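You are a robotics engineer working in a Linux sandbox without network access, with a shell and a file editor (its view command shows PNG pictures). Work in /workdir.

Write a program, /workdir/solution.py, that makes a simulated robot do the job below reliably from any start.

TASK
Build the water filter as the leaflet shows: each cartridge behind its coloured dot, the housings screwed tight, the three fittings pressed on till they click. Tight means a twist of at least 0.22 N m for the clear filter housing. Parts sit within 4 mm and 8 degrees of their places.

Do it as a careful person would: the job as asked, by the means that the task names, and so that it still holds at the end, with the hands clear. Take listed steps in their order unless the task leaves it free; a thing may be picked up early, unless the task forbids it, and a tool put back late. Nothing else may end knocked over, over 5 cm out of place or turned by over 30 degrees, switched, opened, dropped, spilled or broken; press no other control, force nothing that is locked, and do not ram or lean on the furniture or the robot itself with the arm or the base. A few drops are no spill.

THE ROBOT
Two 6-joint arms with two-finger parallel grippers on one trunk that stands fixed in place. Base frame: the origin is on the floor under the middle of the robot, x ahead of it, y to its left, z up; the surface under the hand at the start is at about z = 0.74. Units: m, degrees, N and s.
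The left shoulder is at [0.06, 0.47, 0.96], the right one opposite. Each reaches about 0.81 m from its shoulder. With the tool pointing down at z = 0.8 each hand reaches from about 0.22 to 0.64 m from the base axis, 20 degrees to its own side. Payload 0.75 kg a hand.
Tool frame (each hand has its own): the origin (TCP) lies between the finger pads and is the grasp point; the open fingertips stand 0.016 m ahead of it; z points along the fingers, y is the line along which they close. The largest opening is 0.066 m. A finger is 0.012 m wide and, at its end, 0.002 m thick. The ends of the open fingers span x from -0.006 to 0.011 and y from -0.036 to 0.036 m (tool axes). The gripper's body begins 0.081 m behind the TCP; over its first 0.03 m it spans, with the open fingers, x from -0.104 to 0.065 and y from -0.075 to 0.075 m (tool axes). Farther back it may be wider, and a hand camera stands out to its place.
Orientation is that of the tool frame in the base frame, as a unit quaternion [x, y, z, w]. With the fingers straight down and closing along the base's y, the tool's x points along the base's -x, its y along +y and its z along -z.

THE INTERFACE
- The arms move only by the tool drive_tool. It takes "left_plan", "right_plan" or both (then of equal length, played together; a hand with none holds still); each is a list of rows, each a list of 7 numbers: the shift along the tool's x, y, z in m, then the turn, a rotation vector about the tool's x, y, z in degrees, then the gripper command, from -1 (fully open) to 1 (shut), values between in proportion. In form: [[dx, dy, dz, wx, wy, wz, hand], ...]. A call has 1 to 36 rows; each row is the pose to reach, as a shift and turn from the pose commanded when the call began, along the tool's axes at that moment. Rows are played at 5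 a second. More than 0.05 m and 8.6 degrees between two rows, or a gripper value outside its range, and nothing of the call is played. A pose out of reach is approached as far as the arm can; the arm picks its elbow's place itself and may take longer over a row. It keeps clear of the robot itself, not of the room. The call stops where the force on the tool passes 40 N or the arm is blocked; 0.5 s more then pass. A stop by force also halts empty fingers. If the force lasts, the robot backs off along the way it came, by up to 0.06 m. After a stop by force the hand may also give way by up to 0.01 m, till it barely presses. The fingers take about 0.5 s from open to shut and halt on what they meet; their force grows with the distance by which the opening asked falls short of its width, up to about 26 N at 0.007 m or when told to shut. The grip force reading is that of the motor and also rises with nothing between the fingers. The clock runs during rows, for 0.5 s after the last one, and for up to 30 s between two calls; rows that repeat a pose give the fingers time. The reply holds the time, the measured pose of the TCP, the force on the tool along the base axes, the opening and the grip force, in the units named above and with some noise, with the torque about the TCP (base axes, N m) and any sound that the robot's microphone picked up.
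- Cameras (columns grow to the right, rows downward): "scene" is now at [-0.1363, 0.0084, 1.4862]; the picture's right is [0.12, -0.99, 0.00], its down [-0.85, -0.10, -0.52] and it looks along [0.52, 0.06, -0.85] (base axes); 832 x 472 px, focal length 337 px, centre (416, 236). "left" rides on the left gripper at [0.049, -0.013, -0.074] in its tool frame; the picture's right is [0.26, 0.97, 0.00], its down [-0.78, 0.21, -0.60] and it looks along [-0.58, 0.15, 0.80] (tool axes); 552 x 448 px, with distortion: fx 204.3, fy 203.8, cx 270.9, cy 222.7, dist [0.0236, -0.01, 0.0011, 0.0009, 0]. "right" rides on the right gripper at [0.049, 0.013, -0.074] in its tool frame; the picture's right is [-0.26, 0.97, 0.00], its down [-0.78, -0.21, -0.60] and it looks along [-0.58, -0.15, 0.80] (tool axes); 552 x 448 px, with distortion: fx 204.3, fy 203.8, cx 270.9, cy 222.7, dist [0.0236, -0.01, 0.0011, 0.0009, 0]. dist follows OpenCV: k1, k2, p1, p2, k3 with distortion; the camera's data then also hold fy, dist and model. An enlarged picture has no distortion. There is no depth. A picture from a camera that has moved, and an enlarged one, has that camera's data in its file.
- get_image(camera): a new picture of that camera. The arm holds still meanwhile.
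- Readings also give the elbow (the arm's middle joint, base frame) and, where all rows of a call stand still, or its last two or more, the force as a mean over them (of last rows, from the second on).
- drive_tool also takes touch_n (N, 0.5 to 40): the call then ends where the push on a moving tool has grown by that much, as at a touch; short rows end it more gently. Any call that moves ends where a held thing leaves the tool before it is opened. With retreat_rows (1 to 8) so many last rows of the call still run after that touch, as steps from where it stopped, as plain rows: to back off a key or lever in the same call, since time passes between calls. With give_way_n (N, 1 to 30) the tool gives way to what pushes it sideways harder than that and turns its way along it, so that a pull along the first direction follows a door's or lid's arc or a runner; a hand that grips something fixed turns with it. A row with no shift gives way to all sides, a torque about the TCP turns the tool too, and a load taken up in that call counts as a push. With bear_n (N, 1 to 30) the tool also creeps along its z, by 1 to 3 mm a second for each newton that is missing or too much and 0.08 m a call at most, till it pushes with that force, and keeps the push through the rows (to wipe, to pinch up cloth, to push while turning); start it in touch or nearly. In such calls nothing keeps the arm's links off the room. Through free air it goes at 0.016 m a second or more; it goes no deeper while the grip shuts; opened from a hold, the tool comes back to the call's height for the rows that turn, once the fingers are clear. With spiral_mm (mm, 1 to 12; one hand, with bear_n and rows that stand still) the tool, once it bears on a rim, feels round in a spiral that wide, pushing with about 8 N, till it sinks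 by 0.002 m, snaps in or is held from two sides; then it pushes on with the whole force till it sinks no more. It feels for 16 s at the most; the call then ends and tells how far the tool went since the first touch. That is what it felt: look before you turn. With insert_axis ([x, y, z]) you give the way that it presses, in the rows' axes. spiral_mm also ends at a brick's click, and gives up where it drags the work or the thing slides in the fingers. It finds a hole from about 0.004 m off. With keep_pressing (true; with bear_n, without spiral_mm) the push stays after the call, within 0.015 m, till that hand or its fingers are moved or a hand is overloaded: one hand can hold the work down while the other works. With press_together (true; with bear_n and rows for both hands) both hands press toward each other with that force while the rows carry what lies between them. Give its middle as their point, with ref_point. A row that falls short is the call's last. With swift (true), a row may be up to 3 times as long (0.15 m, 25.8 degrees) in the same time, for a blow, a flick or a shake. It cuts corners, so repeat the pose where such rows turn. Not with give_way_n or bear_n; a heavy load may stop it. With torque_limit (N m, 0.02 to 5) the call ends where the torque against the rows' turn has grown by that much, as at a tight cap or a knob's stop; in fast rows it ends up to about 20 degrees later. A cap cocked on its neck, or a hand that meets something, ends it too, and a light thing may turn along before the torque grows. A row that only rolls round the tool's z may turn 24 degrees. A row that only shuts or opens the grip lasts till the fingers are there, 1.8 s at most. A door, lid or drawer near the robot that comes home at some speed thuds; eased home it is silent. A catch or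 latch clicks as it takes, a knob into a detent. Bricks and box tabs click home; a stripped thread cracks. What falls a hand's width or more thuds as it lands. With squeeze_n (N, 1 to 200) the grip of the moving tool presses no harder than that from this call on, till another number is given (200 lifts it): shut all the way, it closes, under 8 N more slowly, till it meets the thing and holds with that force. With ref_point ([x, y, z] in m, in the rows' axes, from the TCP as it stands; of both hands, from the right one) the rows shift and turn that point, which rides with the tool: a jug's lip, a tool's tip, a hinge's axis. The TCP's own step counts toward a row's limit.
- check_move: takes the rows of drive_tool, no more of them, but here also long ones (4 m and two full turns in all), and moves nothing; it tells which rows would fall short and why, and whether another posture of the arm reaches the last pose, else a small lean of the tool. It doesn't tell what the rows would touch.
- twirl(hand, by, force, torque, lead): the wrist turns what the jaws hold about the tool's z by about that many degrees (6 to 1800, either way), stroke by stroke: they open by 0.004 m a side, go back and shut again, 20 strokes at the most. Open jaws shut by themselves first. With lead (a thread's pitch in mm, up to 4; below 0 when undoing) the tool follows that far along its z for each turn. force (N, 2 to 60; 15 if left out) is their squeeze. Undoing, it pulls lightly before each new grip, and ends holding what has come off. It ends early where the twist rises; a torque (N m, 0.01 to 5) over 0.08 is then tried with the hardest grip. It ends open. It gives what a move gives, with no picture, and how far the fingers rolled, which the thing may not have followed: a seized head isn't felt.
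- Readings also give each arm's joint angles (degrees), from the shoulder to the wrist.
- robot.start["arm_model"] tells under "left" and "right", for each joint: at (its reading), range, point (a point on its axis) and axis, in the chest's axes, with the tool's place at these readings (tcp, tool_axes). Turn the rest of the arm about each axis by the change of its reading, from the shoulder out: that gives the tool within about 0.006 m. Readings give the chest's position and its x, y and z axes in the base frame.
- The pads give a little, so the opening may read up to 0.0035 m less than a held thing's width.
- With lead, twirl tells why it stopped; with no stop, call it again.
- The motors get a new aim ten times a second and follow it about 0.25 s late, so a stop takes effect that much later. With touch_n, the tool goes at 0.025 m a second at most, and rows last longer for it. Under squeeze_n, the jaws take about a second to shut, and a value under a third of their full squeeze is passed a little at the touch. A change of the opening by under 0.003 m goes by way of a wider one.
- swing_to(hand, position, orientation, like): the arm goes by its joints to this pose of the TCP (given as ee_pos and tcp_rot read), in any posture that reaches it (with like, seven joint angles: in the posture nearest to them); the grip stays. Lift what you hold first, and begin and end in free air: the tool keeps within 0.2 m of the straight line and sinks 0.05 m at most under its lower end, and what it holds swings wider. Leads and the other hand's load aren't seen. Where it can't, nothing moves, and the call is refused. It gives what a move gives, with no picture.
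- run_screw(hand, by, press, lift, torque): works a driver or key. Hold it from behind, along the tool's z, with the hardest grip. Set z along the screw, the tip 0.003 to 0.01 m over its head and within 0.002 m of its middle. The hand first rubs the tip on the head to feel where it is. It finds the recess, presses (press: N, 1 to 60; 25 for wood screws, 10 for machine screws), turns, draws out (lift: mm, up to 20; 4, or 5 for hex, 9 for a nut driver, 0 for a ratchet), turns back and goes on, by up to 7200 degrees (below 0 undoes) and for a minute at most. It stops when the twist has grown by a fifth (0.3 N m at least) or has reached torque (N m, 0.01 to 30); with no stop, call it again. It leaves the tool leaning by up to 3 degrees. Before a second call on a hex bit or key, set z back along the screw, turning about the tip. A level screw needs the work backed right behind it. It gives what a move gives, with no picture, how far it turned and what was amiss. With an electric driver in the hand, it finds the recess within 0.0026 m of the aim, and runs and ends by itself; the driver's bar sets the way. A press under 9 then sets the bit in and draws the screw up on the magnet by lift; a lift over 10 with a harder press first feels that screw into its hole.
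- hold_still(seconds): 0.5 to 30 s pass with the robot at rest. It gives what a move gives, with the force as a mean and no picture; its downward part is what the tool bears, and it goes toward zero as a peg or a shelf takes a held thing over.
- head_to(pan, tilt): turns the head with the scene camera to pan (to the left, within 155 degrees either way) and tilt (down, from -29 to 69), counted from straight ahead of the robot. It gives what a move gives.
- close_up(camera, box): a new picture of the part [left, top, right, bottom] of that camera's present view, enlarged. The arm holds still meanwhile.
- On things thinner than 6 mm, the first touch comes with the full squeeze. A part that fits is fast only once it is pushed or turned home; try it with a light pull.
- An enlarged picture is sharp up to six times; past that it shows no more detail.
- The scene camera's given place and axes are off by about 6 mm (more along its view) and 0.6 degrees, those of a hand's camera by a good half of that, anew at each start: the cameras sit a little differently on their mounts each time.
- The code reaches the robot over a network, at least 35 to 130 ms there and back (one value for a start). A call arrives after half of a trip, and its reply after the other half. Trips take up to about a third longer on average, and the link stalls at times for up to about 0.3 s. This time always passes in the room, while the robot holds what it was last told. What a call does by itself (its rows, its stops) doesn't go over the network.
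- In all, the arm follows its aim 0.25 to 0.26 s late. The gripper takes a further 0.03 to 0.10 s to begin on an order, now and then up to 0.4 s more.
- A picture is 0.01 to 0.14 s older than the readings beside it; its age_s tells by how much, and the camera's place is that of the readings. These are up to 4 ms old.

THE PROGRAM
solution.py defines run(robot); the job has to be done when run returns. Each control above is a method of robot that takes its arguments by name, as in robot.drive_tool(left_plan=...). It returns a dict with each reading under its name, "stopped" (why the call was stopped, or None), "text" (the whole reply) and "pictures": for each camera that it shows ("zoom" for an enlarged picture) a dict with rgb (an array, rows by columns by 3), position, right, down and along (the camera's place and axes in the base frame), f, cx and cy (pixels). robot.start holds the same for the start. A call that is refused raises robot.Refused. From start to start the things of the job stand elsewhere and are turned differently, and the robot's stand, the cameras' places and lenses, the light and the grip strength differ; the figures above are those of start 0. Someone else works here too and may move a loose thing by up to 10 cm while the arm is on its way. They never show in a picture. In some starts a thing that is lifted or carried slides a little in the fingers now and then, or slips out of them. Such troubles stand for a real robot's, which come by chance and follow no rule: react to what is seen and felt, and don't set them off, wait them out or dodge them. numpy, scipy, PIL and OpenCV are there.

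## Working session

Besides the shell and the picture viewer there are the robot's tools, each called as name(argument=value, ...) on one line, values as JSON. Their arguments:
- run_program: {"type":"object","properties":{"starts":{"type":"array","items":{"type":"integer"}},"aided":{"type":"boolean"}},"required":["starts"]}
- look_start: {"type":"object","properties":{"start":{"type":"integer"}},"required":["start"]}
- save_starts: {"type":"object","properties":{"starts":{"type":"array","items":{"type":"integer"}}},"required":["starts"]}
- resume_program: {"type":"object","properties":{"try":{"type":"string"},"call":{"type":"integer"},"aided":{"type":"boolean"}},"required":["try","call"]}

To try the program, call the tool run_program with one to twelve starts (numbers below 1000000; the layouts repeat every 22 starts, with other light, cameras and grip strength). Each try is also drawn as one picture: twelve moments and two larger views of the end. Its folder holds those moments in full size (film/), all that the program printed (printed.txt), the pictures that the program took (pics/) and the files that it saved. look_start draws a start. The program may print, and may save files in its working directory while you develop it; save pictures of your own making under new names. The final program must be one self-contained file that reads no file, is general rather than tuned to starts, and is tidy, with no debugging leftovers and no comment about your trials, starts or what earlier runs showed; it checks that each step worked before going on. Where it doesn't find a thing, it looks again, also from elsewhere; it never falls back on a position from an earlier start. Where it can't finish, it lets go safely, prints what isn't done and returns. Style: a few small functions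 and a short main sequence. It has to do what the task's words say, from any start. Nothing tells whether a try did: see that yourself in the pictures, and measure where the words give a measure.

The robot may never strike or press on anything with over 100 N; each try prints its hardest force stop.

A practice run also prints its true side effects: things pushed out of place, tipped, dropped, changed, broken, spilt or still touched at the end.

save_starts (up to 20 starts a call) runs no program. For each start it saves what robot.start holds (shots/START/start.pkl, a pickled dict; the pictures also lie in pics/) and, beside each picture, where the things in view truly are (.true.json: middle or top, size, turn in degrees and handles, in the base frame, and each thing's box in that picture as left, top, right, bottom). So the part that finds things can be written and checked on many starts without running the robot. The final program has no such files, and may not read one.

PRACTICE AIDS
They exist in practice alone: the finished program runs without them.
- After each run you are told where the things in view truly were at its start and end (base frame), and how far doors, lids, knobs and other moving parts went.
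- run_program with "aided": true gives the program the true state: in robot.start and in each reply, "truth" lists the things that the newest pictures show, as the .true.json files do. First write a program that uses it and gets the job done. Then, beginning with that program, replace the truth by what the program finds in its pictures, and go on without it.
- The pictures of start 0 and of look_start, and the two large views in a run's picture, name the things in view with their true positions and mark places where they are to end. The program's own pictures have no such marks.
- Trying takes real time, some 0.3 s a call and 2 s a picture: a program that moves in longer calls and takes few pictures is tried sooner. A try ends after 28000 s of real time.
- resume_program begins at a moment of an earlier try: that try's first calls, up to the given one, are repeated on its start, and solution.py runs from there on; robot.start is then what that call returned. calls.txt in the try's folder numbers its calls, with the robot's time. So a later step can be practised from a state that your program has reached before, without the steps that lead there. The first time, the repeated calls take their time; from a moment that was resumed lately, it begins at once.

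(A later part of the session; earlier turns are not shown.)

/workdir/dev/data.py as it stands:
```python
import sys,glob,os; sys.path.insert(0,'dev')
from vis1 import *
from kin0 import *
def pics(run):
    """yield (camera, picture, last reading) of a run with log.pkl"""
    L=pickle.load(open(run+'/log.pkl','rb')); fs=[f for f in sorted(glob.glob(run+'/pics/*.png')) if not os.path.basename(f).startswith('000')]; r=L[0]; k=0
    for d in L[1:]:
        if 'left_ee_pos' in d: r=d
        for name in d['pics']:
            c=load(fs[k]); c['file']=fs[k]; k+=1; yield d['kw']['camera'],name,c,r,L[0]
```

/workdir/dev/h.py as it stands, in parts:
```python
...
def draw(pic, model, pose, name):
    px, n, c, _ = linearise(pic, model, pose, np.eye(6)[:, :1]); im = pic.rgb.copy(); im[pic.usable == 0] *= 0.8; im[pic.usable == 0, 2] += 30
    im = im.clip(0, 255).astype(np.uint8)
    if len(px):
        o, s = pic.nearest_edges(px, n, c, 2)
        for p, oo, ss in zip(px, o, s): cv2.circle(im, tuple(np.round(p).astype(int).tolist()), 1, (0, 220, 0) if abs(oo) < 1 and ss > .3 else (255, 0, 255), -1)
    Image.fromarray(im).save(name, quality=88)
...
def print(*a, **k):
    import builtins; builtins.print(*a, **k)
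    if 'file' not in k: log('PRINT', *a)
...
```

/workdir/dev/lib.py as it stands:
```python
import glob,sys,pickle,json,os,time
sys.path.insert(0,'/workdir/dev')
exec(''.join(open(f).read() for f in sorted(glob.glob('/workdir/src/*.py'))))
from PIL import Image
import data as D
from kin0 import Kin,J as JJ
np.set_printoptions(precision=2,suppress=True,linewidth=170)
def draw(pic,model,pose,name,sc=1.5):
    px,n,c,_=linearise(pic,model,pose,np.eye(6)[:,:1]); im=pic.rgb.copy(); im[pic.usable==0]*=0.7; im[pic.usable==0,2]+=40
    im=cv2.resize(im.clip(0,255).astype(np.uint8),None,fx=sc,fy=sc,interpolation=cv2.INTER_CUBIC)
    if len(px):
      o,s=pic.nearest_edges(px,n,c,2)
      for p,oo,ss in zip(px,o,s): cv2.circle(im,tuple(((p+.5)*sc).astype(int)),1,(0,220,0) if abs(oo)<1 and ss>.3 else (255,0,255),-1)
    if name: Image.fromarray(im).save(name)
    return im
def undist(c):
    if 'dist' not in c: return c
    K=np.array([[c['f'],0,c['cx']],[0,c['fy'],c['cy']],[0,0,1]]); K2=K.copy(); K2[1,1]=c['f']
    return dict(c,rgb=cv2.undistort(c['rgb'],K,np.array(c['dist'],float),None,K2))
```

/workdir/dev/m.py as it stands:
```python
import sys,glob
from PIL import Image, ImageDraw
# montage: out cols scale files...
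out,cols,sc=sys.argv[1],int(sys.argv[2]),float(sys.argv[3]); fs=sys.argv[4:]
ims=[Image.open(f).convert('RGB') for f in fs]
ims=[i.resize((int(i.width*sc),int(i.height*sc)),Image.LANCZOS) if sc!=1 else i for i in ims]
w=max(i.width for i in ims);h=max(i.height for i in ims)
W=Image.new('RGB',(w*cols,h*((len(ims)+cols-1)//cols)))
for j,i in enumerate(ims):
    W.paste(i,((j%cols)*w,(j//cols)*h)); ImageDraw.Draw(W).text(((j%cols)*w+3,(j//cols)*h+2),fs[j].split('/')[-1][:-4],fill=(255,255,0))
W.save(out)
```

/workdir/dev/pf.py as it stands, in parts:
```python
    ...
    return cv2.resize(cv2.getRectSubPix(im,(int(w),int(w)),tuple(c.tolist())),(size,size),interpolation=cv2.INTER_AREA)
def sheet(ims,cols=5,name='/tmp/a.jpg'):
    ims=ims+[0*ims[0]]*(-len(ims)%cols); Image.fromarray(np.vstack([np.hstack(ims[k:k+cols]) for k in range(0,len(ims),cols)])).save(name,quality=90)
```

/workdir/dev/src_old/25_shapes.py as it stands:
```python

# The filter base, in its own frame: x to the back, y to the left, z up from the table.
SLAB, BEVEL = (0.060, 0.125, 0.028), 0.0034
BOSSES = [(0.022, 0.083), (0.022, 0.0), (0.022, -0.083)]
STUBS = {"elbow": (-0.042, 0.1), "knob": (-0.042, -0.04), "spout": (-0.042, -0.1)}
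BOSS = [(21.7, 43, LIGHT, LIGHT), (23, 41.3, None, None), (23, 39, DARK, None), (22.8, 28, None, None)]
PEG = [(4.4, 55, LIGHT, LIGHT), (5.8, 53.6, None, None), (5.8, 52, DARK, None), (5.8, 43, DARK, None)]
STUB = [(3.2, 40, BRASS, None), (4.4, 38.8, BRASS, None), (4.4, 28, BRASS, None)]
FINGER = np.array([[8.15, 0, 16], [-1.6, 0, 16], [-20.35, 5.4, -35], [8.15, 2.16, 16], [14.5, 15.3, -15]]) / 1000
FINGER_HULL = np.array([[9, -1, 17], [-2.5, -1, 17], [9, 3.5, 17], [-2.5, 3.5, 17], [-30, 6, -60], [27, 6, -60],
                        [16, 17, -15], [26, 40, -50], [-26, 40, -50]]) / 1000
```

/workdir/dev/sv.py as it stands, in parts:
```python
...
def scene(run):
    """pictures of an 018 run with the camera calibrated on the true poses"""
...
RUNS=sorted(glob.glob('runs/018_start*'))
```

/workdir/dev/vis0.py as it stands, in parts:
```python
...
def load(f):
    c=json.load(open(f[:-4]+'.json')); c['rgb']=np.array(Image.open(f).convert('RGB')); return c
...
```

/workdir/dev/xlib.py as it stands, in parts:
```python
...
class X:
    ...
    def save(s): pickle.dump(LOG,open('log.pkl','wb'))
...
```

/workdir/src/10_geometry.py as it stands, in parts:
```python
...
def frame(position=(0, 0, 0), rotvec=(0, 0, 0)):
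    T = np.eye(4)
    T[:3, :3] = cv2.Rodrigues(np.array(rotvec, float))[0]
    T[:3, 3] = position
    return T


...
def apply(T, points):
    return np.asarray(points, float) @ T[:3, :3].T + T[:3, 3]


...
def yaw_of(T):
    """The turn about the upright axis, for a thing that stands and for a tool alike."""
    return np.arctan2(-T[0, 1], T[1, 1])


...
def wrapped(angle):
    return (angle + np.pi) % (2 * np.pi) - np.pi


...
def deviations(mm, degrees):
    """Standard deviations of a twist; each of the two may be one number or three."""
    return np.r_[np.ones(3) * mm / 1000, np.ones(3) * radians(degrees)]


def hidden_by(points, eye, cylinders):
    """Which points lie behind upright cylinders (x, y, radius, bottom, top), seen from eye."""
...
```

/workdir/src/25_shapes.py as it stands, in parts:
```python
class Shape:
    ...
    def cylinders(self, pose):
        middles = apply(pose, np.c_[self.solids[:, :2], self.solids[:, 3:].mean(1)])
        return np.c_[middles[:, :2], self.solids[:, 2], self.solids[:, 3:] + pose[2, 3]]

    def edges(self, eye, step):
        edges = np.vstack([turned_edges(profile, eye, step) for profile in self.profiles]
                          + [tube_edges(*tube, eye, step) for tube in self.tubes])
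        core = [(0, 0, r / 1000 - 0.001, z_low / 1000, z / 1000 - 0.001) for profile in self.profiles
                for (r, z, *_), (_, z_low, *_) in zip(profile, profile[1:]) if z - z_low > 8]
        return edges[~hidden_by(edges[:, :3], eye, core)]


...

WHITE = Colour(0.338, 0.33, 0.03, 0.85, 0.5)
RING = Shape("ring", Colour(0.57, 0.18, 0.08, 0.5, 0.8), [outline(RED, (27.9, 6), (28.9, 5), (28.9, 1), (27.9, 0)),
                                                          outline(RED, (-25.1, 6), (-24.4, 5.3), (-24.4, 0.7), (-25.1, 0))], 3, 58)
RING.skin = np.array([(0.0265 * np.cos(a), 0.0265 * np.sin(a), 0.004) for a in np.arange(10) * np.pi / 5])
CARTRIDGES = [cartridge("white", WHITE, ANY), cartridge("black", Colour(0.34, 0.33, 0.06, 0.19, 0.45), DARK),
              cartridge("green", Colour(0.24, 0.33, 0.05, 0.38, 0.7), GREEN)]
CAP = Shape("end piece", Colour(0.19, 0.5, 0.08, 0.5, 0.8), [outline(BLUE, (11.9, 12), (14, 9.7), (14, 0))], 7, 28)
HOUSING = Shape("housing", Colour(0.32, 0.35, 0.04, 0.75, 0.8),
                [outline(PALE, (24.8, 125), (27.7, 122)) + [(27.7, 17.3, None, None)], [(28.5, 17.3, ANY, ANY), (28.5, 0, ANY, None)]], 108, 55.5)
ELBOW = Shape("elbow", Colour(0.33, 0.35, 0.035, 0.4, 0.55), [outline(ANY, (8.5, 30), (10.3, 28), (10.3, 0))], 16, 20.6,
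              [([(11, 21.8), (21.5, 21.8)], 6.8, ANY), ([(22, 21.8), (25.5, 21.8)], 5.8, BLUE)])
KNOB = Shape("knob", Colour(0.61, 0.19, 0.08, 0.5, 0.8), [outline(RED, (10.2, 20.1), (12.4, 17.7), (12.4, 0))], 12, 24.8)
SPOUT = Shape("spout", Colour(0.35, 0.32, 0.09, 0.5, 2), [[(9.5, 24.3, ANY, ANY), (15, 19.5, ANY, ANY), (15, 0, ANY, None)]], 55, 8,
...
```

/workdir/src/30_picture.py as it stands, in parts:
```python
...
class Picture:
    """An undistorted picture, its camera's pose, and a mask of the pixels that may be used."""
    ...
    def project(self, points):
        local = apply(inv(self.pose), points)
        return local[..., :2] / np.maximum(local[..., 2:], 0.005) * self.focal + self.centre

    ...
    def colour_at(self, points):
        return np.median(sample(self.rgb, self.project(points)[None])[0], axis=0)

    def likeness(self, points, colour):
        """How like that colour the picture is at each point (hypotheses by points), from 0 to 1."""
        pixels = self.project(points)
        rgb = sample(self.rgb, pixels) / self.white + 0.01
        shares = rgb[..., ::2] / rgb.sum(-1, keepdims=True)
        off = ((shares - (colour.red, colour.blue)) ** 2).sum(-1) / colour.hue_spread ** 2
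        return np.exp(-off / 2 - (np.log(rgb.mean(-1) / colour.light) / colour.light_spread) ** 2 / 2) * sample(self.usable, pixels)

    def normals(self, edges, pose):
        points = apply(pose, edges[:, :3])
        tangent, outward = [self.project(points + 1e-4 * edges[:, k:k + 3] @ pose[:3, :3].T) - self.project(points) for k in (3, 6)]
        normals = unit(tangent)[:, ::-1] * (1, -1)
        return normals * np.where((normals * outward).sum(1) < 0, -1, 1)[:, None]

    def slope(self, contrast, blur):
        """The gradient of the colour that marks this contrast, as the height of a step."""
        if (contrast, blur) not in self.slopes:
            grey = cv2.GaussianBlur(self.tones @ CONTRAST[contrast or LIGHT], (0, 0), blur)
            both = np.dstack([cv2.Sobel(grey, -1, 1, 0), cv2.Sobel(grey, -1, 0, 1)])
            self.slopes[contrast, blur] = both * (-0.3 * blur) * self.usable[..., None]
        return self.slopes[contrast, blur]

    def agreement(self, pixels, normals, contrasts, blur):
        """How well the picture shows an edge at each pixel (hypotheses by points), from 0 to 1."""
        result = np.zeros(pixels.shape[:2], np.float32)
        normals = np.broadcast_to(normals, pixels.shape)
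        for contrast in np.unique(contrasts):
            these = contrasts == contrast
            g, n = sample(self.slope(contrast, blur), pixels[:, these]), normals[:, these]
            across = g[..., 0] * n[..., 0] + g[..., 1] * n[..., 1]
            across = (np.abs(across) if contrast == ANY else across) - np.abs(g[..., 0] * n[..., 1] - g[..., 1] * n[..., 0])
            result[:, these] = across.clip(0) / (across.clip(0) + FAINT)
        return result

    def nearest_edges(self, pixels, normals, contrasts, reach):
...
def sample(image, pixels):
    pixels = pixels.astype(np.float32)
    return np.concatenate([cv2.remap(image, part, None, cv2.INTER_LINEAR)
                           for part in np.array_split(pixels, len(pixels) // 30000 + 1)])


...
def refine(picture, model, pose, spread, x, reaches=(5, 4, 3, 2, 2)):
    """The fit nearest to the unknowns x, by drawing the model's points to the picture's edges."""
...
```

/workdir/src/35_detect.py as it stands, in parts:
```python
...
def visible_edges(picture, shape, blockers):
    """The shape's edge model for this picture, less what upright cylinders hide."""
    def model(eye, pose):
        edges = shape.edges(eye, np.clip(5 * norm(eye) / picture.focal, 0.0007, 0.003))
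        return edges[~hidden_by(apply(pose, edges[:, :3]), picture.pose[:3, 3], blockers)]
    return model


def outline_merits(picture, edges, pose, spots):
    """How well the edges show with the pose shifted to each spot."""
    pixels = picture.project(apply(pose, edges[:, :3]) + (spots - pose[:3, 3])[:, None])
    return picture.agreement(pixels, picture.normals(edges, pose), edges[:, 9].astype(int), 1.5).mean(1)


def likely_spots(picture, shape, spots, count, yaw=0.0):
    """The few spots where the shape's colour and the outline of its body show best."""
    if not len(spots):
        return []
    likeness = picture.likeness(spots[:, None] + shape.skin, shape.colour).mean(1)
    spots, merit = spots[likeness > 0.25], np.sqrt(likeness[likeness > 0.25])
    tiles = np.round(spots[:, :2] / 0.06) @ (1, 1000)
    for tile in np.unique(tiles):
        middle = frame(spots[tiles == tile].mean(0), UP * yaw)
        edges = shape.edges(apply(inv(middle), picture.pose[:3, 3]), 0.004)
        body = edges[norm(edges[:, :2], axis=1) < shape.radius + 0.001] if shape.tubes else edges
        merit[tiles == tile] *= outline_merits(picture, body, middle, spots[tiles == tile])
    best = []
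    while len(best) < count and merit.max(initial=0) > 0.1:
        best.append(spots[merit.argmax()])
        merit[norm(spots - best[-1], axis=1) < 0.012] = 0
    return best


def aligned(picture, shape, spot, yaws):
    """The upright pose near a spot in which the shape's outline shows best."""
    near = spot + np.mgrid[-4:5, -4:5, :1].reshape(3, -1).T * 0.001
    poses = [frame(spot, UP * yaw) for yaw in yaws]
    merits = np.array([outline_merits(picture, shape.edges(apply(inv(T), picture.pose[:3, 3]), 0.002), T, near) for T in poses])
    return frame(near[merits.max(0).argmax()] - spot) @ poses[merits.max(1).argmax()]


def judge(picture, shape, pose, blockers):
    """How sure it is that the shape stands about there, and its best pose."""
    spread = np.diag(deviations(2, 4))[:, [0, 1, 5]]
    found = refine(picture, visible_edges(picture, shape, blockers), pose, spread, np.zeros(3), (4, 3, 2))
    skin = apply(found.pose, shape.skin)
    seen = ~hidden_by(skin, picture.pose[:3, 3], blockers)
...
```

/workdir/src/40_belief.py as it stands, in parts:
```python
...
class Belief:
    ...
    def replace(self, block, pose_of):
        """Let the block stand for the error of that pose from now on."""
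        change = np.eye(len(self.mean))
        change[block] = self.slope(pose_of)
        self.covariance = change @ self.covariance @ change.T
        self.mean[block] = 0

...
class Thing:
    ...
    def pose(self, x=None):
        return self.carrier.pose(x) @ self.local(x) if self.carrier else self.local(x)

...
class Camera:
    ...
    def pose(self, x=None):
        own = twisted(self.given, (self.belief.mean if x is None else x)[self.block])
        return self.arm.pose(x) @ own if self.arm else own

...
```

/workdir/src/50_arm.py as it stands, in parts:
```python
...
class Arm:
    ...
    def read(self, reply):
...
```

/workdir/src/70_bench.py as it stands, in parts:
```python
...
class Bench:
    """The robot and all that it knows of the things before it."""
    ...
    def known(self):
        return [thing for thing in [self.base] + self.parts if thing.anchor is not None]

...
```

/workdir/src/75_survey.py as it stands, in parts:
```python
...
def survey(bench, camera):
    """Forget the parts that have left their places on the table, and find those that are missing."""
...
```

```bash
cd /workdir; for d in runs/018_*; do echo $d $(stat -c %y $d/calls.txt | cut -c12-19) $(ls -tr --time-style=+%T -l $d/pics | sed -n '2p;$p' | awk '{print $6}'); done; for d in runs/019_* runs/020_*; do echo $d $(stat -c %y $d/calls.txt | cut -c12-19) $(tail -n1 $d/log.txt|cut -c1-80); wc -l $d/calls.txt; grep -c close_up $d/calls.txt; done; head -60 runs/020_start7/log.txt | cut -c1-200; cat dev/sv.py dev/t3.py; nproc
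```

```text
runs/018_start22 00:00:00 00:00:00 00:00:00
runs/018_start23 00:00:00 00:00:00 00:00:00
runs/018_start24 00:00:00 00:00:00 00:00:00
runs/018_start25 00:00:00 00:00:00 00:00:00
runs/018_start26 00:00:00 00:00:00 00:00:00
runs/018_start27 00:00:00 00:00:00 00:00:00
runs/018_start28 00:00:00 00:00:00 00:00:00
runs/018_start29 00:00:00 00:00:00 00:00:00
runs/018_start30 00:00:00 00:00:00 00:00:00
runs/018_start31 00:00:00 00:00:00 00:00:00
runs/018_start32 00:00:00 00:00:00 00:00:00
runs/018_start39 00:00:00 00:00:00 00:00:00
runs/019_start49 00:00:00 #207 fit44 right spout OK q0.26 chi1.2 [-2.3 0.4 -0.2 -0.3 0.3 0.3] sd [0.2
210 runs/019_start49/calls.txt
52
runs/019_start54 00:00:00 #218 fit48 right spout OK q0.25 chi0.8 [-0.2 0.3 -0.3 -0.1 0.1 0.1] sd [0.1
221 runs/019_start54/calls.txt
56
runs/020_start7 00:00:00 #190 END real 422 s
187 runs/020_start7/calls.txt
67
#10   fit1 scene base OK q0.40 n590 chi1.3 [-3.3 -1.6  3.9 -0.1 -0.6  0.7]
#12   judge green cartridge 0.36 [438.1 271.9] 0 f1947
#13   judge black cartridge 0.38 [377.8 164. ] -0 f1936
#14   judge end piece 0.49 [344.1 -26.9] 0 f1936
#15   judge end piece 0.58 [236.6 -11.3] 0 f1947
#16   judge end piece 0.49 [253.6  40.7] -0 f1960
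#17   judge knob 0.33 [ 313.6 -290.5] -0 f1960
#18   judge housing 0.32 [310.5 -96.8] -0 f1960
#19   judge housing 0.35 [ 451.2 -305.5] -0 f1960
#20   judge housing 0.27 [ 478. -205.] -0 f1960
#21   judge white cartridge 0.45 [446.5 178.9] -0 f1947
#22   judge ring 0.39 [250.  120.3] -0 f1960
#23   judge ring 0.37 [270.4 260.3] -0 f1936
#24   judge ring 0.36 [362.2 233.8] 0 f1960
#25   judge elbow 0.07 [696.  235.6] -172 f1960
#26   judge elbow 0.18 [ 395.  -448.6] 65 f1936
#27   judge elbow 0.19 [ 401.1 -387. ] -105 f1947
#28   judge spout 0.33 [ 263.  -207.7] -96 f1960
#34   fit2 left fingers OK q0.75 n88 chi1.5 [-4.7  3.4  6.4 -0.1 -0.1  0. ]
#37   fit3 left fingers OK q0.74 n88 chi1.8 [ 0.5 -0.1 -1.   0.1  0.1  0.1]
#38   fit4 left base OK q0.41 n469 chi1.4 [-3.  -1.5  5.4 -0.8 -1.  -1.4]
#42   fit5 left base OK q0.40 n473 chi0.8 [-0.4 -0.5 -0.7 -0.1 -0.  -0.3]
#51   fit6 right fingers OK q0.70 n88 chi0.9 [-1.6 -1.   3.6 -0.1 -0.   0.1]
#54   fit7 right fingers OK q0.68 n88 chi0.9 [ 0.3  0.  -0.4 -0.   0.   0. ]
#55   fit8 right base OK q0.33 n455 chi1.2 [ 0.7 11.3  4.8  1.1 -1.4  1.2]
#59   fit9 right base OK q0.36 n469 chi0.9 [ 1.1 -0.7 -0.2  0.1  0.1 -0.1]
#62 STEP 0 install ring real 103 s
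#63   judge end piece 0.29 [249.   44.7] 0 f761
#64   judge elbow 0.22 [ 393.5 -399.2] -100 f1947
#65   judge elbow 0.20 [ 395.2 -381.9] -100 f1947
#66   judge elbow 0.22 [ 470.1 -446.1] 80 f1960
#66 PLAN ring direct left [ 25. 190. 120.] [250.  120.3 740. ] pick cost 2.0
#70   fit10 left ring OK q0.36 n334 chi1.3 [-4.6  3.9  0.2 -0.   0.6  0.1]
#72   fit11 left ring OK q0.29 n407 chi1.0 [-0.6 -0.2 -0.7 -0.1 -0.1 -0.1]
#76   lower x4 [ 0.5 -0.9  1. ] [-51.  47.  91. -26.  57. 138.]
#79   fit12 left ring OK q0.40 n141 chi2.3 [-1.6 -1.7  0.6  1.1 -0.6  0. ]
#80 in hand [ 2.9  0.4 15.6] 0.0567
#84   fit13 left base OK q0.32 n355 chi1.0 [ 0.5  1.6 -1.1  0.2 -0.3  0.1]
#85   fit14 left ring OK q0.34 n381 chi2.2 [1.2 1.  1.8 1.4 1.  0. ]
#87   fit15 left base OK q0.27 n293 chi1.4 [ 0.6 -0.7  0.6 -0.2 -0.1  0. ]
#88   fit16 left ring OK q0.34 n372 chi0.1 [-0.   0.   0.   0.   0.2 -0. ]
#95   lower x7 [ 1.8 -0.2  2.7] [-50.  60.  54.   4.  39.  -1.]
#95   bear 3 foot in base [23.8 -0.2 49.7]
#96     drive_tool ['the left tool went since the first touch: [-0.002, 0.001, -0.0101]', 'stopped in row 6 (left hand): sank C=M']
#96   sunk [21.8  0.5 30.6] [-1.2  1.9  1.8] 0.0567
#99   fit17 left base OK q0.33 n313 chi0.7 [-0.2  0.4 -0.7  0.1 -0.   0. ]
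#100   fit18 left ring OK q0.41 n228 chi2.4 [ 1.3  1.8 -3.2 -0.4  0.4  0. ]
#100   sits [ 0.8 -0.   0.2 -0.3  1.4 -0. ]
#101   truth [('water', 0.448, -0.006, 0.767, -89.0, 0), ('orang', 0.469, -0.006, 0.771, -158.0, 0)]
#101 STEP 1 install ring real 214 s
#106   judge elbow 0.19 [ 472.4 -448. ] 85 f1947
#107   judge elbow 0.16 [ 397.9 -376.9] -104 f1936
#108   judge elbow 0.21 [ 468.4 -378.9] -81 f1936
#108 PLAN ring direct left [  0. 330. 330.] [270.4 260.3 740. ] pick cost 2.1
#112   fit19 left ring OK q0.36 n358 chi1.0 [-4.3  1.8  0.8 -0.  -0.   0. ]
#114   fit20 left ring OK q0.39 n377 chi1.2 [-0.2  0.  -0.6 -0.4 -0.1 -0. ]
#119   lower x5 [-0.   0.7  0.1] [-45.  29. 123.  -0.  27. -13.]
#122   fit21 left ring OK q0.37 n326 chi1.0 [ 1.   0.2  0.6 -0.2 -0.1  0. ]
#123 in hand [ 3.9 -0.  13.4] 0.0557
#127   fit22 left base OK q0.43 n285 chi1.5 [ 0.3  1.6 -2.   0.1 -0.3 -0.1]
exec(open('dev/lib.py').read())
def loadpic(f):
    d=json.load(open(f[:-4]+'.json')); d['rgb']=np.array(Image.open(f).convert('RGB')); return d
def truth_parts(T):
    out=[]
    for t in T:
        for sh in [RING,CAP,HOUSING,*CARTRIDGES,ELBOW,KNOB,SPOUT,BASE]:
            if sh.name in t['name'] and t['centre'][0]>0:
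                yaw=radians(t['yaw']+{ELBOW:180,BASE:90}.get(sh,0)); off={'elbow':.0077,'spout':.0225}.get(sh.name,0)
                out.append((sh,frame((t['centre'][0]-off*np.cos(yaw),t['centre'][1]-off*np.sin(yaw),TABLE),UP*yaw)))
    return out
def scene(run):
    """pictures of an 018 run with the camera calibrated on the true poses"""
    P=[loadpic(f) for f in sorted(glob.glob(run+'/pics/01*_zoom.png'))]; parts=truth_parts(pickle.load(open(run+'/truth.pkl','rb')))
    cache=run+'/cam.npy'
    if not os.path.exists(cache):
        class R: start={'pictures':{'scene':P[0]}}
        B=Belief(); cam=Camera(R,B,'scene',deviations(np.array([5,5,9]),0.6))
        for k,shapes in ((0,[BASE]),(1,[RING,CAP,KNOB,CARTRIDGES[2]])):
            for sh,T in parts:
                if sh in shapes:
                    th=Thing(B,sh); th.put(T,deviations(np.array([.4,.4,.01]),np.array([.01,.01,.4]))); pic=Picture(P[k],cam.pose())
                    spread,gain=B.spread(lambda x: pic.pose@inv(cam.pose(x))@th.pose(x),deviations(.25,.12))
                    f=fit(pic,lambda eye,pose: sh.edges(eye,0.003),th.pose(),spread)
                    if f.quality>.25: B.learn(gain,f)
        np.save(cache,cam.pose())
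    return P,np.load(cache),parts
RUNS=sorted(glob.glob('runs/018_start*'))
exec(open('dev/sv.py').read())
ALL=[RING,CAP,HOUSING]*3+CARTRIDGES+[ELBOW,KNOB,SPOUT]; J=[]; _judge=judge
def judge(p,sh,spot,bl): r=_judge(p,sh,spot,bl); J.append((sh,*r)); return r
good={};bad={}
for run in RUNS:
    P,C,parts=scene(run); pic=Picture(P[1],C); B=[T for s,T in parts if s is BASE][0]; t=time.time(); J.clear()
    pic.white=np.median(sample(pic.rgb,pic.project(apply(B,BASE.skin))[None])[0],0)
    spots=apply(B,np.mgrid[-.245:.22:.003,-.37:.32:.003,0:1].reshape(3,-1).T); spots=spots[gap_to_fixtures(spots+UP*.02,B,B)>0.012]
    finds=detect(pic,ALL,spots,BASE.cylinders(B)); t=time.time()-t
    err=lambda sh,T: min([(norm((T-U)[:3,3])*1000,abs(np.degrees(wrapped(yaw_of(T)-yaw_of(U))))*bool(sh.tubes)) for s,U in parts if s is sh] or [(999,0)])
    for sh in EASIEST_FIRST:
        good.setdefault(sh.name,[]).extend(max([q for s,q,T in J if s is sh and norm((T-U)[:3,3])<.006]+[0]) for s,U in parts if s is sh)
        bad.setdefault(sh.name,[]).append(max([q for s,q,T in J if s is sh and err(sh,T)[0]>8]+[0]))
    print(run[-2:],'%.1fs'%t,len(finds),[(sh.name,*np.round(err(sh,T)).tolist()) for sh,T in finds if err(sh,T)[0]>4 or err(sh,T)[1]>8])
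for n in good: print('%16s'%n,np.sort(good[n])[:5],'med %.2f'%np.median(good[n]),'false',np.sort(bad[n])[::-1][:4])
2
```

```bash
cd /workdir; cat dev/lib.py; cat > dev/t6.py <<'E'
# offline survey test on scene data
exec(open('dev/sv.py').read())
import sys
class Cam:
    arm=None
    def __init__(s,P,C,white): s.P=[Picture(p,C,white) for p in P]; s.n=0; s.white=white
    def picture(s,points):
        s.n+=1
        if np.ptp(points[:,1])>.3: return s.P[1]
        def inside(p): px=p.project(points); return min((px.min(0)).min(), (np.array(p.rgb.shape[1::-1])-px.max(0)).min())
        best=max(s.P[2:],key=inside); return best if inside(best)>-10 else s.P[1]
class R: pass
J=[]; _judge=judge
def judge(p,sh,spot,bl): r=_judge(p,sh,spot,bl); J.append((sh,*r)); return r
good={};bad={}
for run in RUNS:
    P,C,parts=scene(run); B=[T for s,T in parts if s is BASE][0]; pic=Picture(P[1],C); J.clear()
    R.start=pickle.load(open('shots/0/start.pkl','rb')); b=Bench(R); b.base.put(B,deviations(1,1)); b.origin=B
    cam=Cam(P,C,pic.colour_at(apply(B,BASE.skin))); t=time.time(); survey(b,cam); t=time.time()-t
    err=lambda sh,T: min([(norm((T-U)[:3,3])*1000,abs(np.degrees(wrapped(yaw_of(T)-yaw_of(U))))*bool(sh.tubes)) for s,U in parts if s is sh] or [(999,0)])
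    for sh in EASIEST_FIRST:
        good.setdefault(sh.name,[]).extend(max([q for s,q,T in J if s is sh and norm((T-U)[:3,3])<.006]+[0]) for s,U in parts if s is sh)
        bad.setdefault(sh.name,[]).append(max([q for s,q,T in J if s is sh and err(sh,T)[0]>8]+[0]))
    finds=[(p.shape,p.pose()) for p in b.known()[1:]]
    print(run[-2:],'%.1fs'%t,cam.n,len(finds),[(sh.name,*np.round(err(sh,T)).tolist()) for sh,T in finds if err(sh,T)[0]>4 or err(sh,T)[1]>8],'missing',[p.shape.name for p in b.parts if p.anchor is None])
print([p.focal for p in cam.P])
for n in good: print('%16s'%n,np.sort(good[n])[:5],'med %.2f'%np.median(good[n]),'false',np.sort(bad[n])[::-1][:4])
E
python3 dev/t6.py
```

```text
import glob,sys,pickle,json,os,time
sys.path.insert(0,'/workdir/dev')
exec(''.join(open(f).read() for f in sorted(glob.glob('/workdir/src/*.py'))))
from PIL import Image
import data as D
from kin0 import Kin,J as JJ
np.set_printoptions(precision=2,suppress=True,linewidth=170)
def draw(pic,model,pose,name,sc=1.5):
    px,n,c,_=linearise(pic,model,pose,np.eye(6)[:,:1]); im=pic.rgb.copy(); im[pic.usable==0]*=0.7; im[pic.usable==0,2]+=40
    im=cv2.resize(im.clip(0,255).astype(np.uint8),None,fx=sc,fy=sc,interpolation=cv2.INTER_CUBIC)
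    if len(px):
      o,s=pic.nearest_edges(px,n,c,2)
      for p,oo,ss in zip(px,o,s): cv2.circle(im,tuple(((p+.5)*sc).astype(int)),1,(0,220,0) if abs(oo)<1 and ss>.3 else (255,0,255),-1)
    if name: Image.fromarray(im).save(name)
    return im
def undist(c):
    if 'dist' not in c: return c
    K=np.array([[c['f'],0,c['cx']],[0,c['fy'],c['cy']],[0,0,1]]); K2=K.copy(); K2[1,1]=c['f']
    return dict(c,rgb=cv2.undistort(c['rgb'],K,np.array(c['dist'],float),None,K2))
22 6.1s 17 15 [] missing []
23 8.4s 19 14 [] missing ['spout']
24 7.7s 18 14 [] missing ['elbow']
25 6.9s 18 14 [] missing ['end piece']
26 7.5s 18 15 [] missing []
27 8.3s 16 12 [] missing ['ring', 'end piece', 'spout']
28 8.1s 18 15 [('elbow', 1.0, 174.0)] missing []
29 7.6s 18 15 [] missing []
30 6.9s 18 14 [] missing ['elbow']
31 7.1s 17 15 [('spout', 1.0, 141.0)] missing []
32 7.3s 17 15 [] missing []
39 6.4s 15 14 [('spout', 1.0, 113.0)] missing ['end piece']
[1662.9, 874.6, 1422.5, 1674.5, 1422.5, 1662.9, 1422.5, 1662.9]
 green cartridge [0.4  0.4  0.4  0.43 0.44] med 0.45 false [0 0 0 0]
 black cartridge [0.35 0.41 0.43 0.43 0.45] med 0.45 false [0 0 0 0]
       end piece [0.   0.25 0.28 0.29 0.3 ] med 0.42 false [0. 0. 0. 0.]
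            knob [0.27 0.27 0.29 0.29 0.29] med 0.31 false [0 0 0 0]
         housing [0.25 0.28 0.3  0.31 0.31] med 0.44 false [0 0 0 0]
 white cartridge [0.32 0.34 0.39 0.4  0.4 ] med 0.41 false [0 0 0 0]
            ring [0.   0.38 0.41 0.44 0.44] med 0.51 false [0 0 0 0]
           elbow [0.   0.   0.34 0.35 0.35] med 0.36 false [0.23 0.23 0.18 0.18]
           spout [0.   0.   0.25 0.26 0.3 ] med 0.33 false [0.21 0.2  0.2  0.16]
```

```bash
cd /workdir; cat > dev/t7.py <<'E'
exec(open('dev/sv.py').read())
ims=[]
for st,name in ((23,'spout'),(27,'spout'),(31,'spout'),(39,'spout'),(24,'elbow'),(28,'elbow'),(30,'elbow'),(29,'elbow'),(25,'end piece'),(27,'end piece'),(27,'ring'),(39,'end piece')):
    P,C,parts=scene('runs/018_start%d'%st); PP=[Picture(p,C) for p in P[2:]]
    cands=[(s,T) for s,T in parts if s.name==name]
    cyl=np.vstack([s.cylinders(T) for s,T in parts if s.name!=name and s is not RING])
    sh,T=max(cands,key=lambda c:hidden_by(apply(c[1],c[0].hull),C[:3,3],cyl).mean())
    pts=apply(T,sh.hull)
    def inside(p): px=p.project(pts); return min((px.min(0)).min(), (np.array(p.rgb.shape[1::-1])-px.max(0)).min())
    p=max(PP,key=inside); c=p.project(pts); c=((c.min(0)+c.max(0))/2); r=130 if name=='spout' else 70
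    im=cv2.getRectSubPix(p.rgb.astype(np.uint8),(2*r,2*r),tuple(c.tolist())); im=cv2.resize(im,(300,300),interpolation=cv2.INTER_CUBIC)
    cv2.putText(im,'%d %s %.0f'%(st,name,np.degrees(yaw_of(T))),(3,14),0,.5,(255,255,0)); ims.append(im)
Image.fromarray(np.vstack([np.hstack(ims[k:k+4]) for k in (0,4,8)])).save('/tmp/a.jpg',quality=85)
E
python3 dev/t7.py
```

```text
(no output)
```

View /tmp/a.jpg

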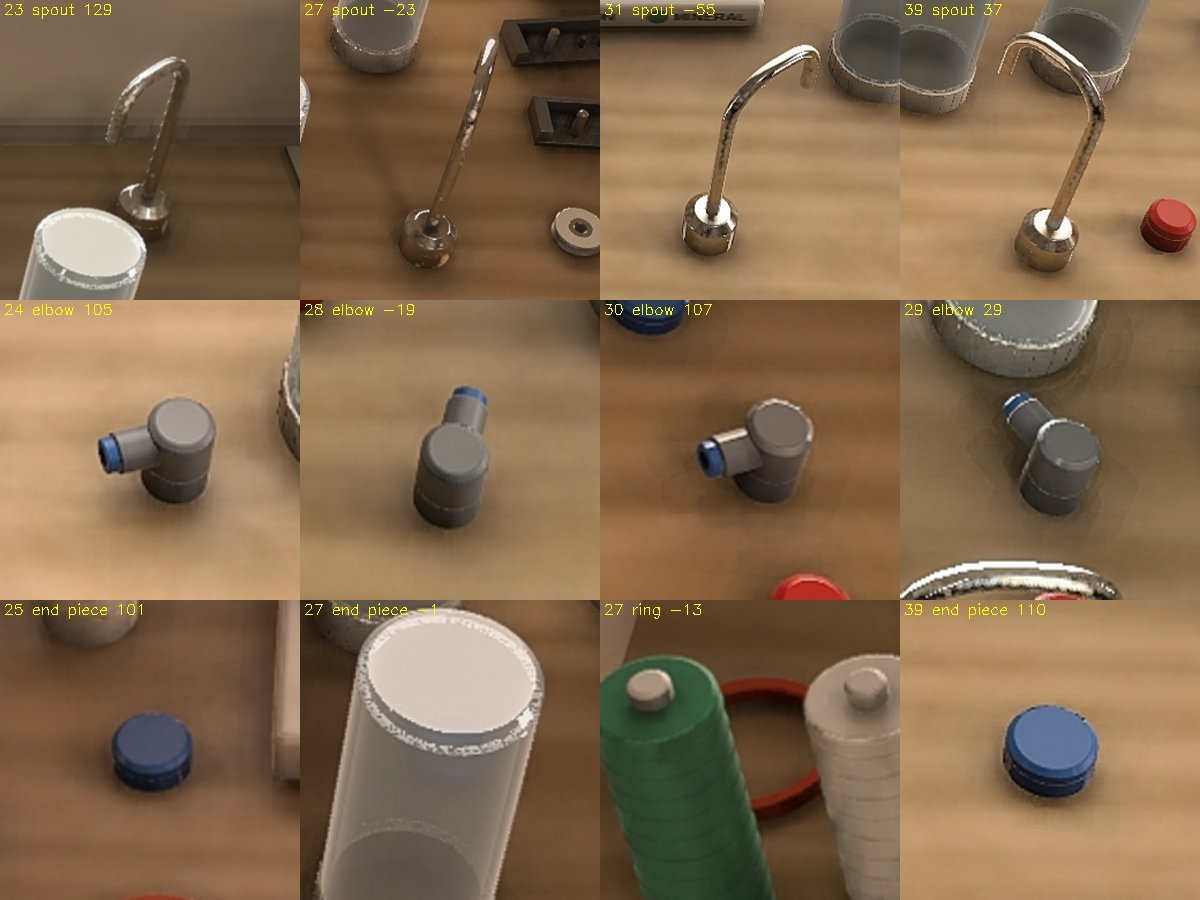

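```bash
cd /workdir; cat > dev/t7.py <<'E'
exec(open('dev/sv.py').read())
ims=[]
for st,name in ((23,'spout'),(27,'spout'),(31,'spout'),(39,'spout'),(24,'elbow'),(28,'elbow'),(30,'elbow'),(29,'elbow')):
    P,C,parts=scene('runs/018_start%d'%st); B=[T for s,T in parts if s is BASE][0]; W=Picture(P[1],C); W.white=W.colour_at(apply(B,BASE.skin)); PP=[Picture(p,C,W.white) for p in P[2:]]
    sh,T=[(s,T) for s,T in parts if s.name==name][0]
    pts=apply(T,sh.hull)
    def inside(p): px=p.project(pts); return min((px.min(0)).min(), (np.array(p.rgb.shape[1::-1])-px.max(0)).min())
    p=max(PP,key=inside); c=p.project(pts); c=((c.min(0)+c.max(0))/2); r=130 if name=='spout' else 70
    im=draw(p,visible_edges(p,sh,[]),T,None,2)
    im=cv2.getRectSubPix(im,(4*r,4*r),tuple((2*c).tolist())); im=cv2.resize(im,(380,380),interpolation=cv2.INTER_AREA)
    cv2.putText(im,'%d %s %.0f'%(st,name,np.degrees(yaw_of(T))),(3,14),0,.5,(255,255,0)); ims.append(im)
    e=sh.edges(apply(inv(T),C[:3,3]),.004); body=e[norm(e[:,:2],axis=1)<sh.radius+.001]
    print(st,name,T[:2,3],'like',W.likeness(apply(T,sh.skin)[None],sh.colour)[0],'merit',outline_merits(W,body,T,T[None,:3,3]), 'rgb',W.colour_at(apply(T,sh.skin))/W.white)
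Image.fromarray(np.vstack([np.hstack(ims[k:k+4]) for k in (0,4)])).save('/tmp/a.jpg',quality=85)
E
python3 dev/t7.py
```

```text
23 spout [ 0.66 -0.34] like [0.56 0.94 0.86 0.8  0.8  1.   0.99] merit [0.31] rgb [0.56 0.5  0.48]
27 spout [ 0.42 -0.28] like [0.96 0.97 0.97 0.99 0.86 0.9  0.98] merit [0.29] rgb [0.6  0.57 0.56]
31 spout [ 0.34 -0.12] like [0.93 0.79 0.98 0.93 0.95 0.99 0.79] merit [0.58] rgb [0.4  0.37 0.34]
39 spout [ 0.4  -0.31] like [0.96 0.96 0.97 0.88 0.93 0.97 0.93] merit [0.52] rgb [0.41 0.37 0.32]
24 elbow [ 0.36 -0.12] like [0.06 0.07 0.18 0.98 0.51 0.53 0.52] merit [0.43] rgb [0.39 0.39 0.41]
28 elbow [ 0.3  -0.12] like [0.04 0.06 0.16 0.82 0.56 0.59 0.59] merit [0.51] rgb [0.3 0.3 0.3]
30 elbow [ 0.34 -0.21] like [0.95 0.96 0.98 0.63 0.31 0.38 0.38] merit [0.34] rgb [0.56 0.58 0.64]
29 elbow [ 0.37 -0.3 ] like [0.75 0.81 0.87 0.91 0.64 0.68 0.67] merit [0.31] rgb [0.42 0.4  0.42]
```

View /tmp/a.jpg

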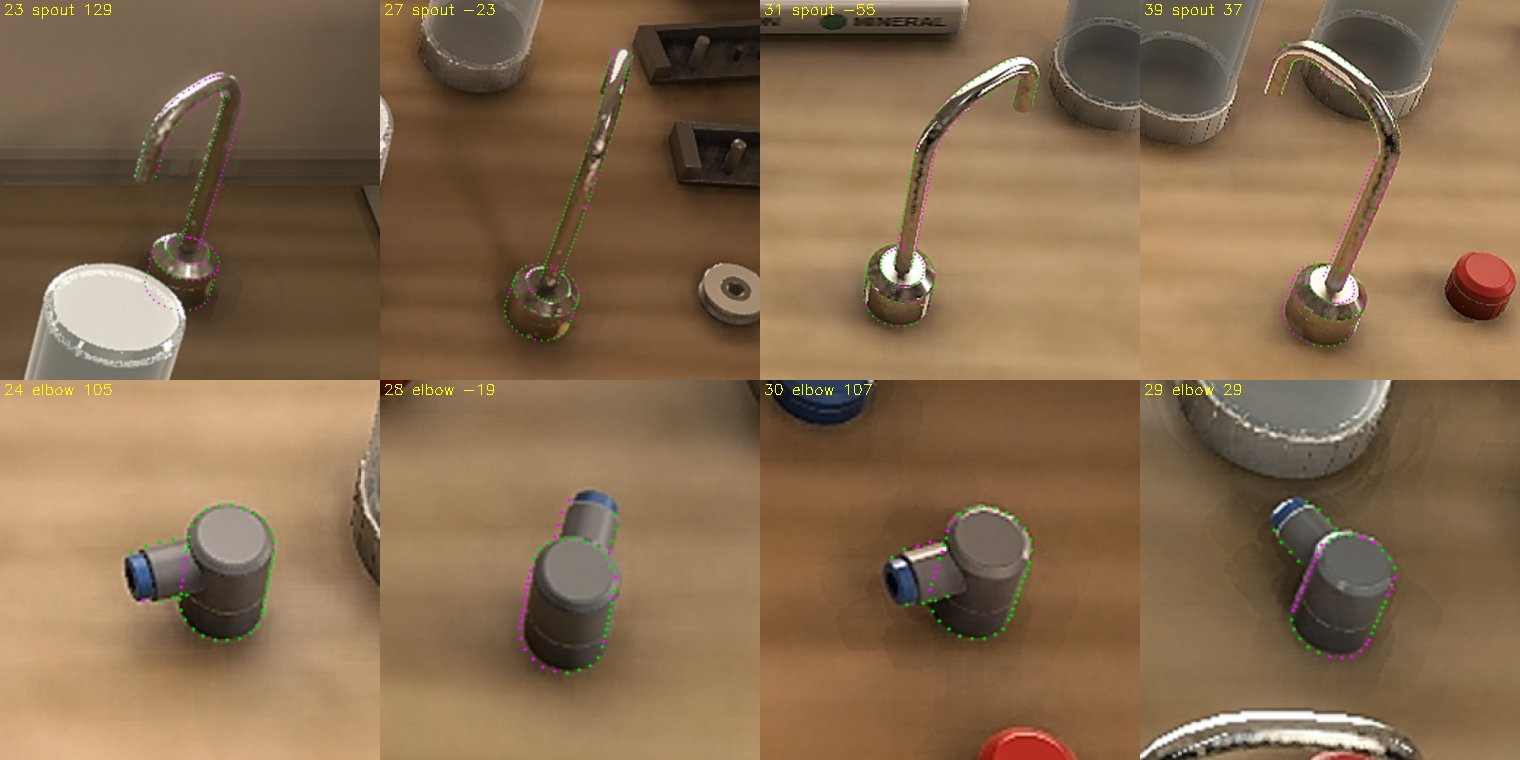

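```bash
cd /workdir; cat > dev/t8.py <<'E'
exec(open('dev/sv.py').read())
S={}
for run in RUNS:
    P,C,parts=scene(run); B=[T for s,T in parts if s is BASE][0]; W=Picture(P[1],C); W.white=W.colour_at(apply(B,BASE.skin)); PP=[Picture(p,C,W.white) for p in P[2:]]
    for sh,T in parts:
        if sh is BASE: continue
        pts=apply(T,sh.hull); cyl=np.vstack([s.cylinders(U) for s,U in parts if U is not T and s is not RING])
        if hidden_by(apply(T,sh.skin),C[:3,3],cyl).any(): continue
        def inside(p): px=p.project(pts); return min((px.min(0)).min(), (np.array(p.rgb.shape[1::-1])-px.max(0)).min())
        p=max(PP,key=inside); row=[]
        for pic in (W,p):
            f=refine(pic,visible_edges(pic,sh,cyl),aligned(pic,sh,T[:3,3],[yaw_of(T)]),np.diag(deviations(2,4))[:,[0,1,5]],np.zeros(3),(4,3,2))
            row+=[f.quality,pic.likeness(apply(f.pose,sh.skin)[None],sh.colour).mean()]
        rgb=sample(p.rgb,p.project(apply(f.pose,sh.skin))[None])[0]/p.white+.01
        S.setdefault(sh.name,[]).append((row,np.c_[rgb[:,::2]/rgb.sum(1,keepdims=True),np.log(rgb.mean(1))]))
for n,v in S.items():
    a=np.array([r for r,_ in v]); c=np.vstack([c for _,c in v]); sh=[s for s in EASIEST_FIRST if s.name==n][0]
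    print('%16s'%n,'min',a.min(0),'med',np.median(a,0),'col',np.median(c[:,:2],0).round(3).tolist(),np.exp(np.median(c[:,2])).round(2),'sd',c.std(0).round(3).tolist(),tuple(sh.colour))
E
python3 dev/t8.py
```

```text
            ring min [0.54 0.76 0.41 0.78] med [0.6  0.92 0.56 0.88] col [0.5899999737739563, 0.16899999976158142] 0.49 sd [0.026000000536441803, 0.019999999552965164, 0.1340000033378601] (0.57, 0.18, 0.08, 0.5, 0.8)
 white cartridge min [0.41 0.59 0.35 0.61] med [0.52 0.85 0.44 0.84] col [0.34200000762939453, 0.32600000500679016] 0.75 sd [0.007000000216066837, 0.007000000216066837, 0.25699999928474426] (0.338, 0.33, 0.03, 0.85, 0.5)
       end piece min [0.12 0.57 0.32 0.57] med [0.43 0.89 0.45 0.88] col [0.1889999955892563, 0.5090000033378601] 0.55 sd [0.02800000086426735, 0.03200000151991844, 0.17499999701976776] (0.19, 0.5, 0.08, 0.5, 0.8)
 black cartridge min [0.61 0.49 0.49 0.49] med [0.67 0.75 0.54 0.76] col [0.33899998664855957, 0.3330000042915344] 0.22 sd [0.010999999940395355, 0.010999999940395355, 0.4169999957084656] (0.34, 0.33, 0.06, 0.19, 0.45)
 green cartridge min [0.44 0.73 0.43 0.72] med [0.62 0.81 0.51 0.8 ] col [0.23899999260902405, 0.33500000834465027] 0.41 sd [0.028999999165534973, 0.008999999612569809, 0.30000001192092896] (0.24, 0.33, 0.05, 0.38, 0.7)
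         housing min [0.35 0.64 0.31 0.61] med [0.56 0.77 0.5  0.78] col [0.3179999887943268, 0.3490000069141388] 0.77 sd [0.010999999940395355, 0.014000000432133675, 0.49000000953674316] (0.32, 0.35, 0.04, 0.75, 0.8)
           elbow min [0.38 0.41 0.4  0.42] med [0.47 0.7  0.47 0.71] col [0.32600000500679016, 0.3449999988079071] 0.51 sd [0.017000000923871994, 0.01899999938905239, 0.3869999945163727] (0.33, 0.35, 0.035, 0.4, 0.55)
            knob min [0.19 0.32 0.4  0.31] med [0.5  0.62 0.48 0.59] col [0.6069999933242798, 0.1899999976158142] 0.56 sd [0.07000000029802322, 0.041999999433755875, 0.3149999976158142] (0.61, 0.19, 0.08, 0.5, 0.8)
           spout min [0.25 0.92 0.26 0.76] med [0.35 0.95 0.35 0.93] col [0.3540000021457672, 0.3109999895095825] 0.43 sd [0.027000000700354576, 0.026000000536441803, 0.5320000052452087] (0.35, 0.32, 0.09, 0.5, 2)
```

```bash
cd /workdir; python3 - <<'E'
import re
def sub(f,a,b):
    s=open(f).read(); assert a in s,(f,a); open(f,'w').write(s.replace(a,b))
sub('src/25_shapes.py','Colour(0.61, 0.19, 0.08, 0.5, 0.8)','Colour(0.61, 0.19, 0.12, 0.55, 0.8)')
sub('src/25_shapes.py','Colour(0.19, 0.5, 0.08, 0.5, 0.8)','Colour(0.19, 0.51, 0.1, 0.55, 0.8)')
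sub('src/25_shapes.py','Colour(0.33, 0.35, 0.035, 0.4, 0.55)','Colour(0.327, 0.345, 0.04, 0.45, 0.7)')
sub('src/25_shapes.py','Colour(0.34, 0.33, 0.06, 0.19, 0.45)','Colour(0.34, 0.33, 0.06, 0.2, 0.55)')
sub('src/25_shapes.py','Colour(0.338, 0.33, 0.03, 0.85, 0.5)','Colour(0.34, 0.328, 0.03, 0.8, 0.5)')
sub('src/25_shapes.py','Colour(0.57, 0.18, 0.08, 0.5, 0.8)','Colour(0.59, 0.17, 0.08, 0.5, 0.8)')
s=open('src/30_picture.py').read()
a=s.index('        for contrast in np.unique(contrasts):'); b=s.index('        return result')
s=s[:a]+'''        for contrast in np.unique(contrasts):
            these = contrasts == contrast
            for channel in [contrast] if contrast != ANY else [LIGHT, PALE]:
                g, n = sample(self.slope(channel, blur), pixels[:, these]), normals[:, these]
                across = g[..., 0] * n[..., 0] + g[..., 1] * n[..., 1]
                across = (np.abs(across) if contrast == ANY else across) - np.abs(g[..., 0] * n[..., 1] - g[..., 1] * n[..., 0])
                result[:, these] = np.maximum(result[:, these], across / (np.abs(across) + FAINT))
'''+s[b:]
s=s.replace('CONTRAST[contrast or LIGHT]','CONTRAST[contrast]')
open('src/30_picture.py','w').write(s)
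s=open('src/35_detect.py').read()
a=s.index('def outline_merits'); b=s.index('def judge')
s=s[:a]+'''def outline_merits(picture, edges, pose, spots):
    """How well each edge point shows with the pose shifted to each spot."""
    pixels = picture.project(apply(pose, edges[:, :3]) + (spots - pose[:3, 3])[:, None])
    return picture.agreement(pixels, picture.normals(edges, pose), edges[:, 9].astype(int), 1.5)


def likely_spots(picture, shape, spots, count, yaw=0.0):
    """The few spots where the shape's colour and the outline of its body show best."""
    likeness = picture.likeness(spots[:, None] + shape.skin, shape.colour).mean(1)
    spots, merit = spots[likeness > 0.25], np.sqrt(likeness[likeness > 0.25])
    tiles = np.round(spots[:, :2] / 0.06) @ (1, 1000)
    for tile in np.unique(tiles):
        middle = frame(spots[tiles == tile].mean(0), UP * yaw)
        edges = shape.edges(apply(inv(middle), picture.pose[:3, 3]), 0.004)
        body = edges[norm(edges[:, :2], axis=1) < shape.radius + 0.001] if shape.tubes else edges
        merit[tiles == tile] *= outline_merits(picture, body, middle, spots[tiles == tile]).mean(1)
    best = []
    while len(best) < count and merit.max(initial=0) > 0.1:
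        best.append(spots[merit.argmax()])
        merit[norm(spots - best[-1], axis=1) < 0.012] = 0
    return best


def aligned(picture, shape, spot, yaws):
    """The upright pose near a spot that explains the most edges in the picture."""
    near, merits = spot + np.mgrid[-4:5, -4:5, :1].reshape(3, -1).T * 0.001, []
    for yaw in yaws:
        pose = frame(spot, UP * yaw)
        eye = apply(inv(pose), picture.pose[:3, 3])
        edges = shape.edges(eye, 0.002)
        cells = picture.project(apply(pose, edges[:, :3])) / picture.focal * norm(eye) // 0.003
        distinct = np.unique(cells, axis=0, return_index=True)[1]
        merits.append((outline_merits(picture, edges[distinct], pose, near) - 0.2).sum(1))
    turn, shift = np.unravel_index(np.argmax(merits), np.shape(merits))
    return frame(near[shift], UP * yaws[turn])


'''+s[b:]
open('src/35_detect.py','w').write(s)
E
python3 dev/t6.py
```

```text
22 3.8s 16 15 [] missing []
23 4.8s 18 14 [] missing ['spout']
24 5.2s 17 15 [] missing []
25 7.4s 16 14 [] missing ['end piece']
26 6.3s 16 15 [] missing []
27 4.0s 14 13 [] missing ['ring', 'end piece']
28 5.0s 16 15 [] missing []
29 8.1s 16 15 [] missing []
30 7.6s 16 15 [] missing []
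31 5.0s 16 15 [] missing []
32 7.4s 16 15 [] missing []
39 8.3s 15 14 [] missing ['end piece']
[1662.9, 874.6, 1422.5, 1674.5, 1422.5, 1662.9, 1422.5, 1662.9]
 green cartridge [0.4  0.4  0.4  0.43 0.44] med 0.45 false [0 0 0 0]
 black cartridge [0.4  0.45 0.46 0.46 0.46] med 0.47 false [0 0 0 0]
       end piece [0.   0.27 0.29 0.3  0.33] med 0.43 false [0. 0. 0. 0.]
            knob [0.31 0.32 0.32 0.33 0.35] med 0.38 false [0 0 0 0]
         housing [0.25 0.28 0.3  0.31 0.31] med 0.44 false [0 0 0 0]
 white cartridge [0.33 0.34 0.38 0.4  0.4 ] med 0.41 false [0 0 0 0]
            ring [0.   0.39 0.41 0.42 0.42] med 0.53 false [0 0 0 0]
           elbow [0.32 0.34 0.36 0.37 0.39] med 0.41 false [0.24 0.   0.   0.  ]
           spout [0.   0.26 0.28 0.31 0.32] med 0.33 false [0.18 0.   0.   0.  ]
```

```bash
cd /workdir; python3 dev/m.py /tmp/a.jpg 3 0.8 runs/020_start7/fit0{28_ring,11_ring,12_ring,15_base,16_ring,18_ring}.jpg
```

```text
(no output)
```

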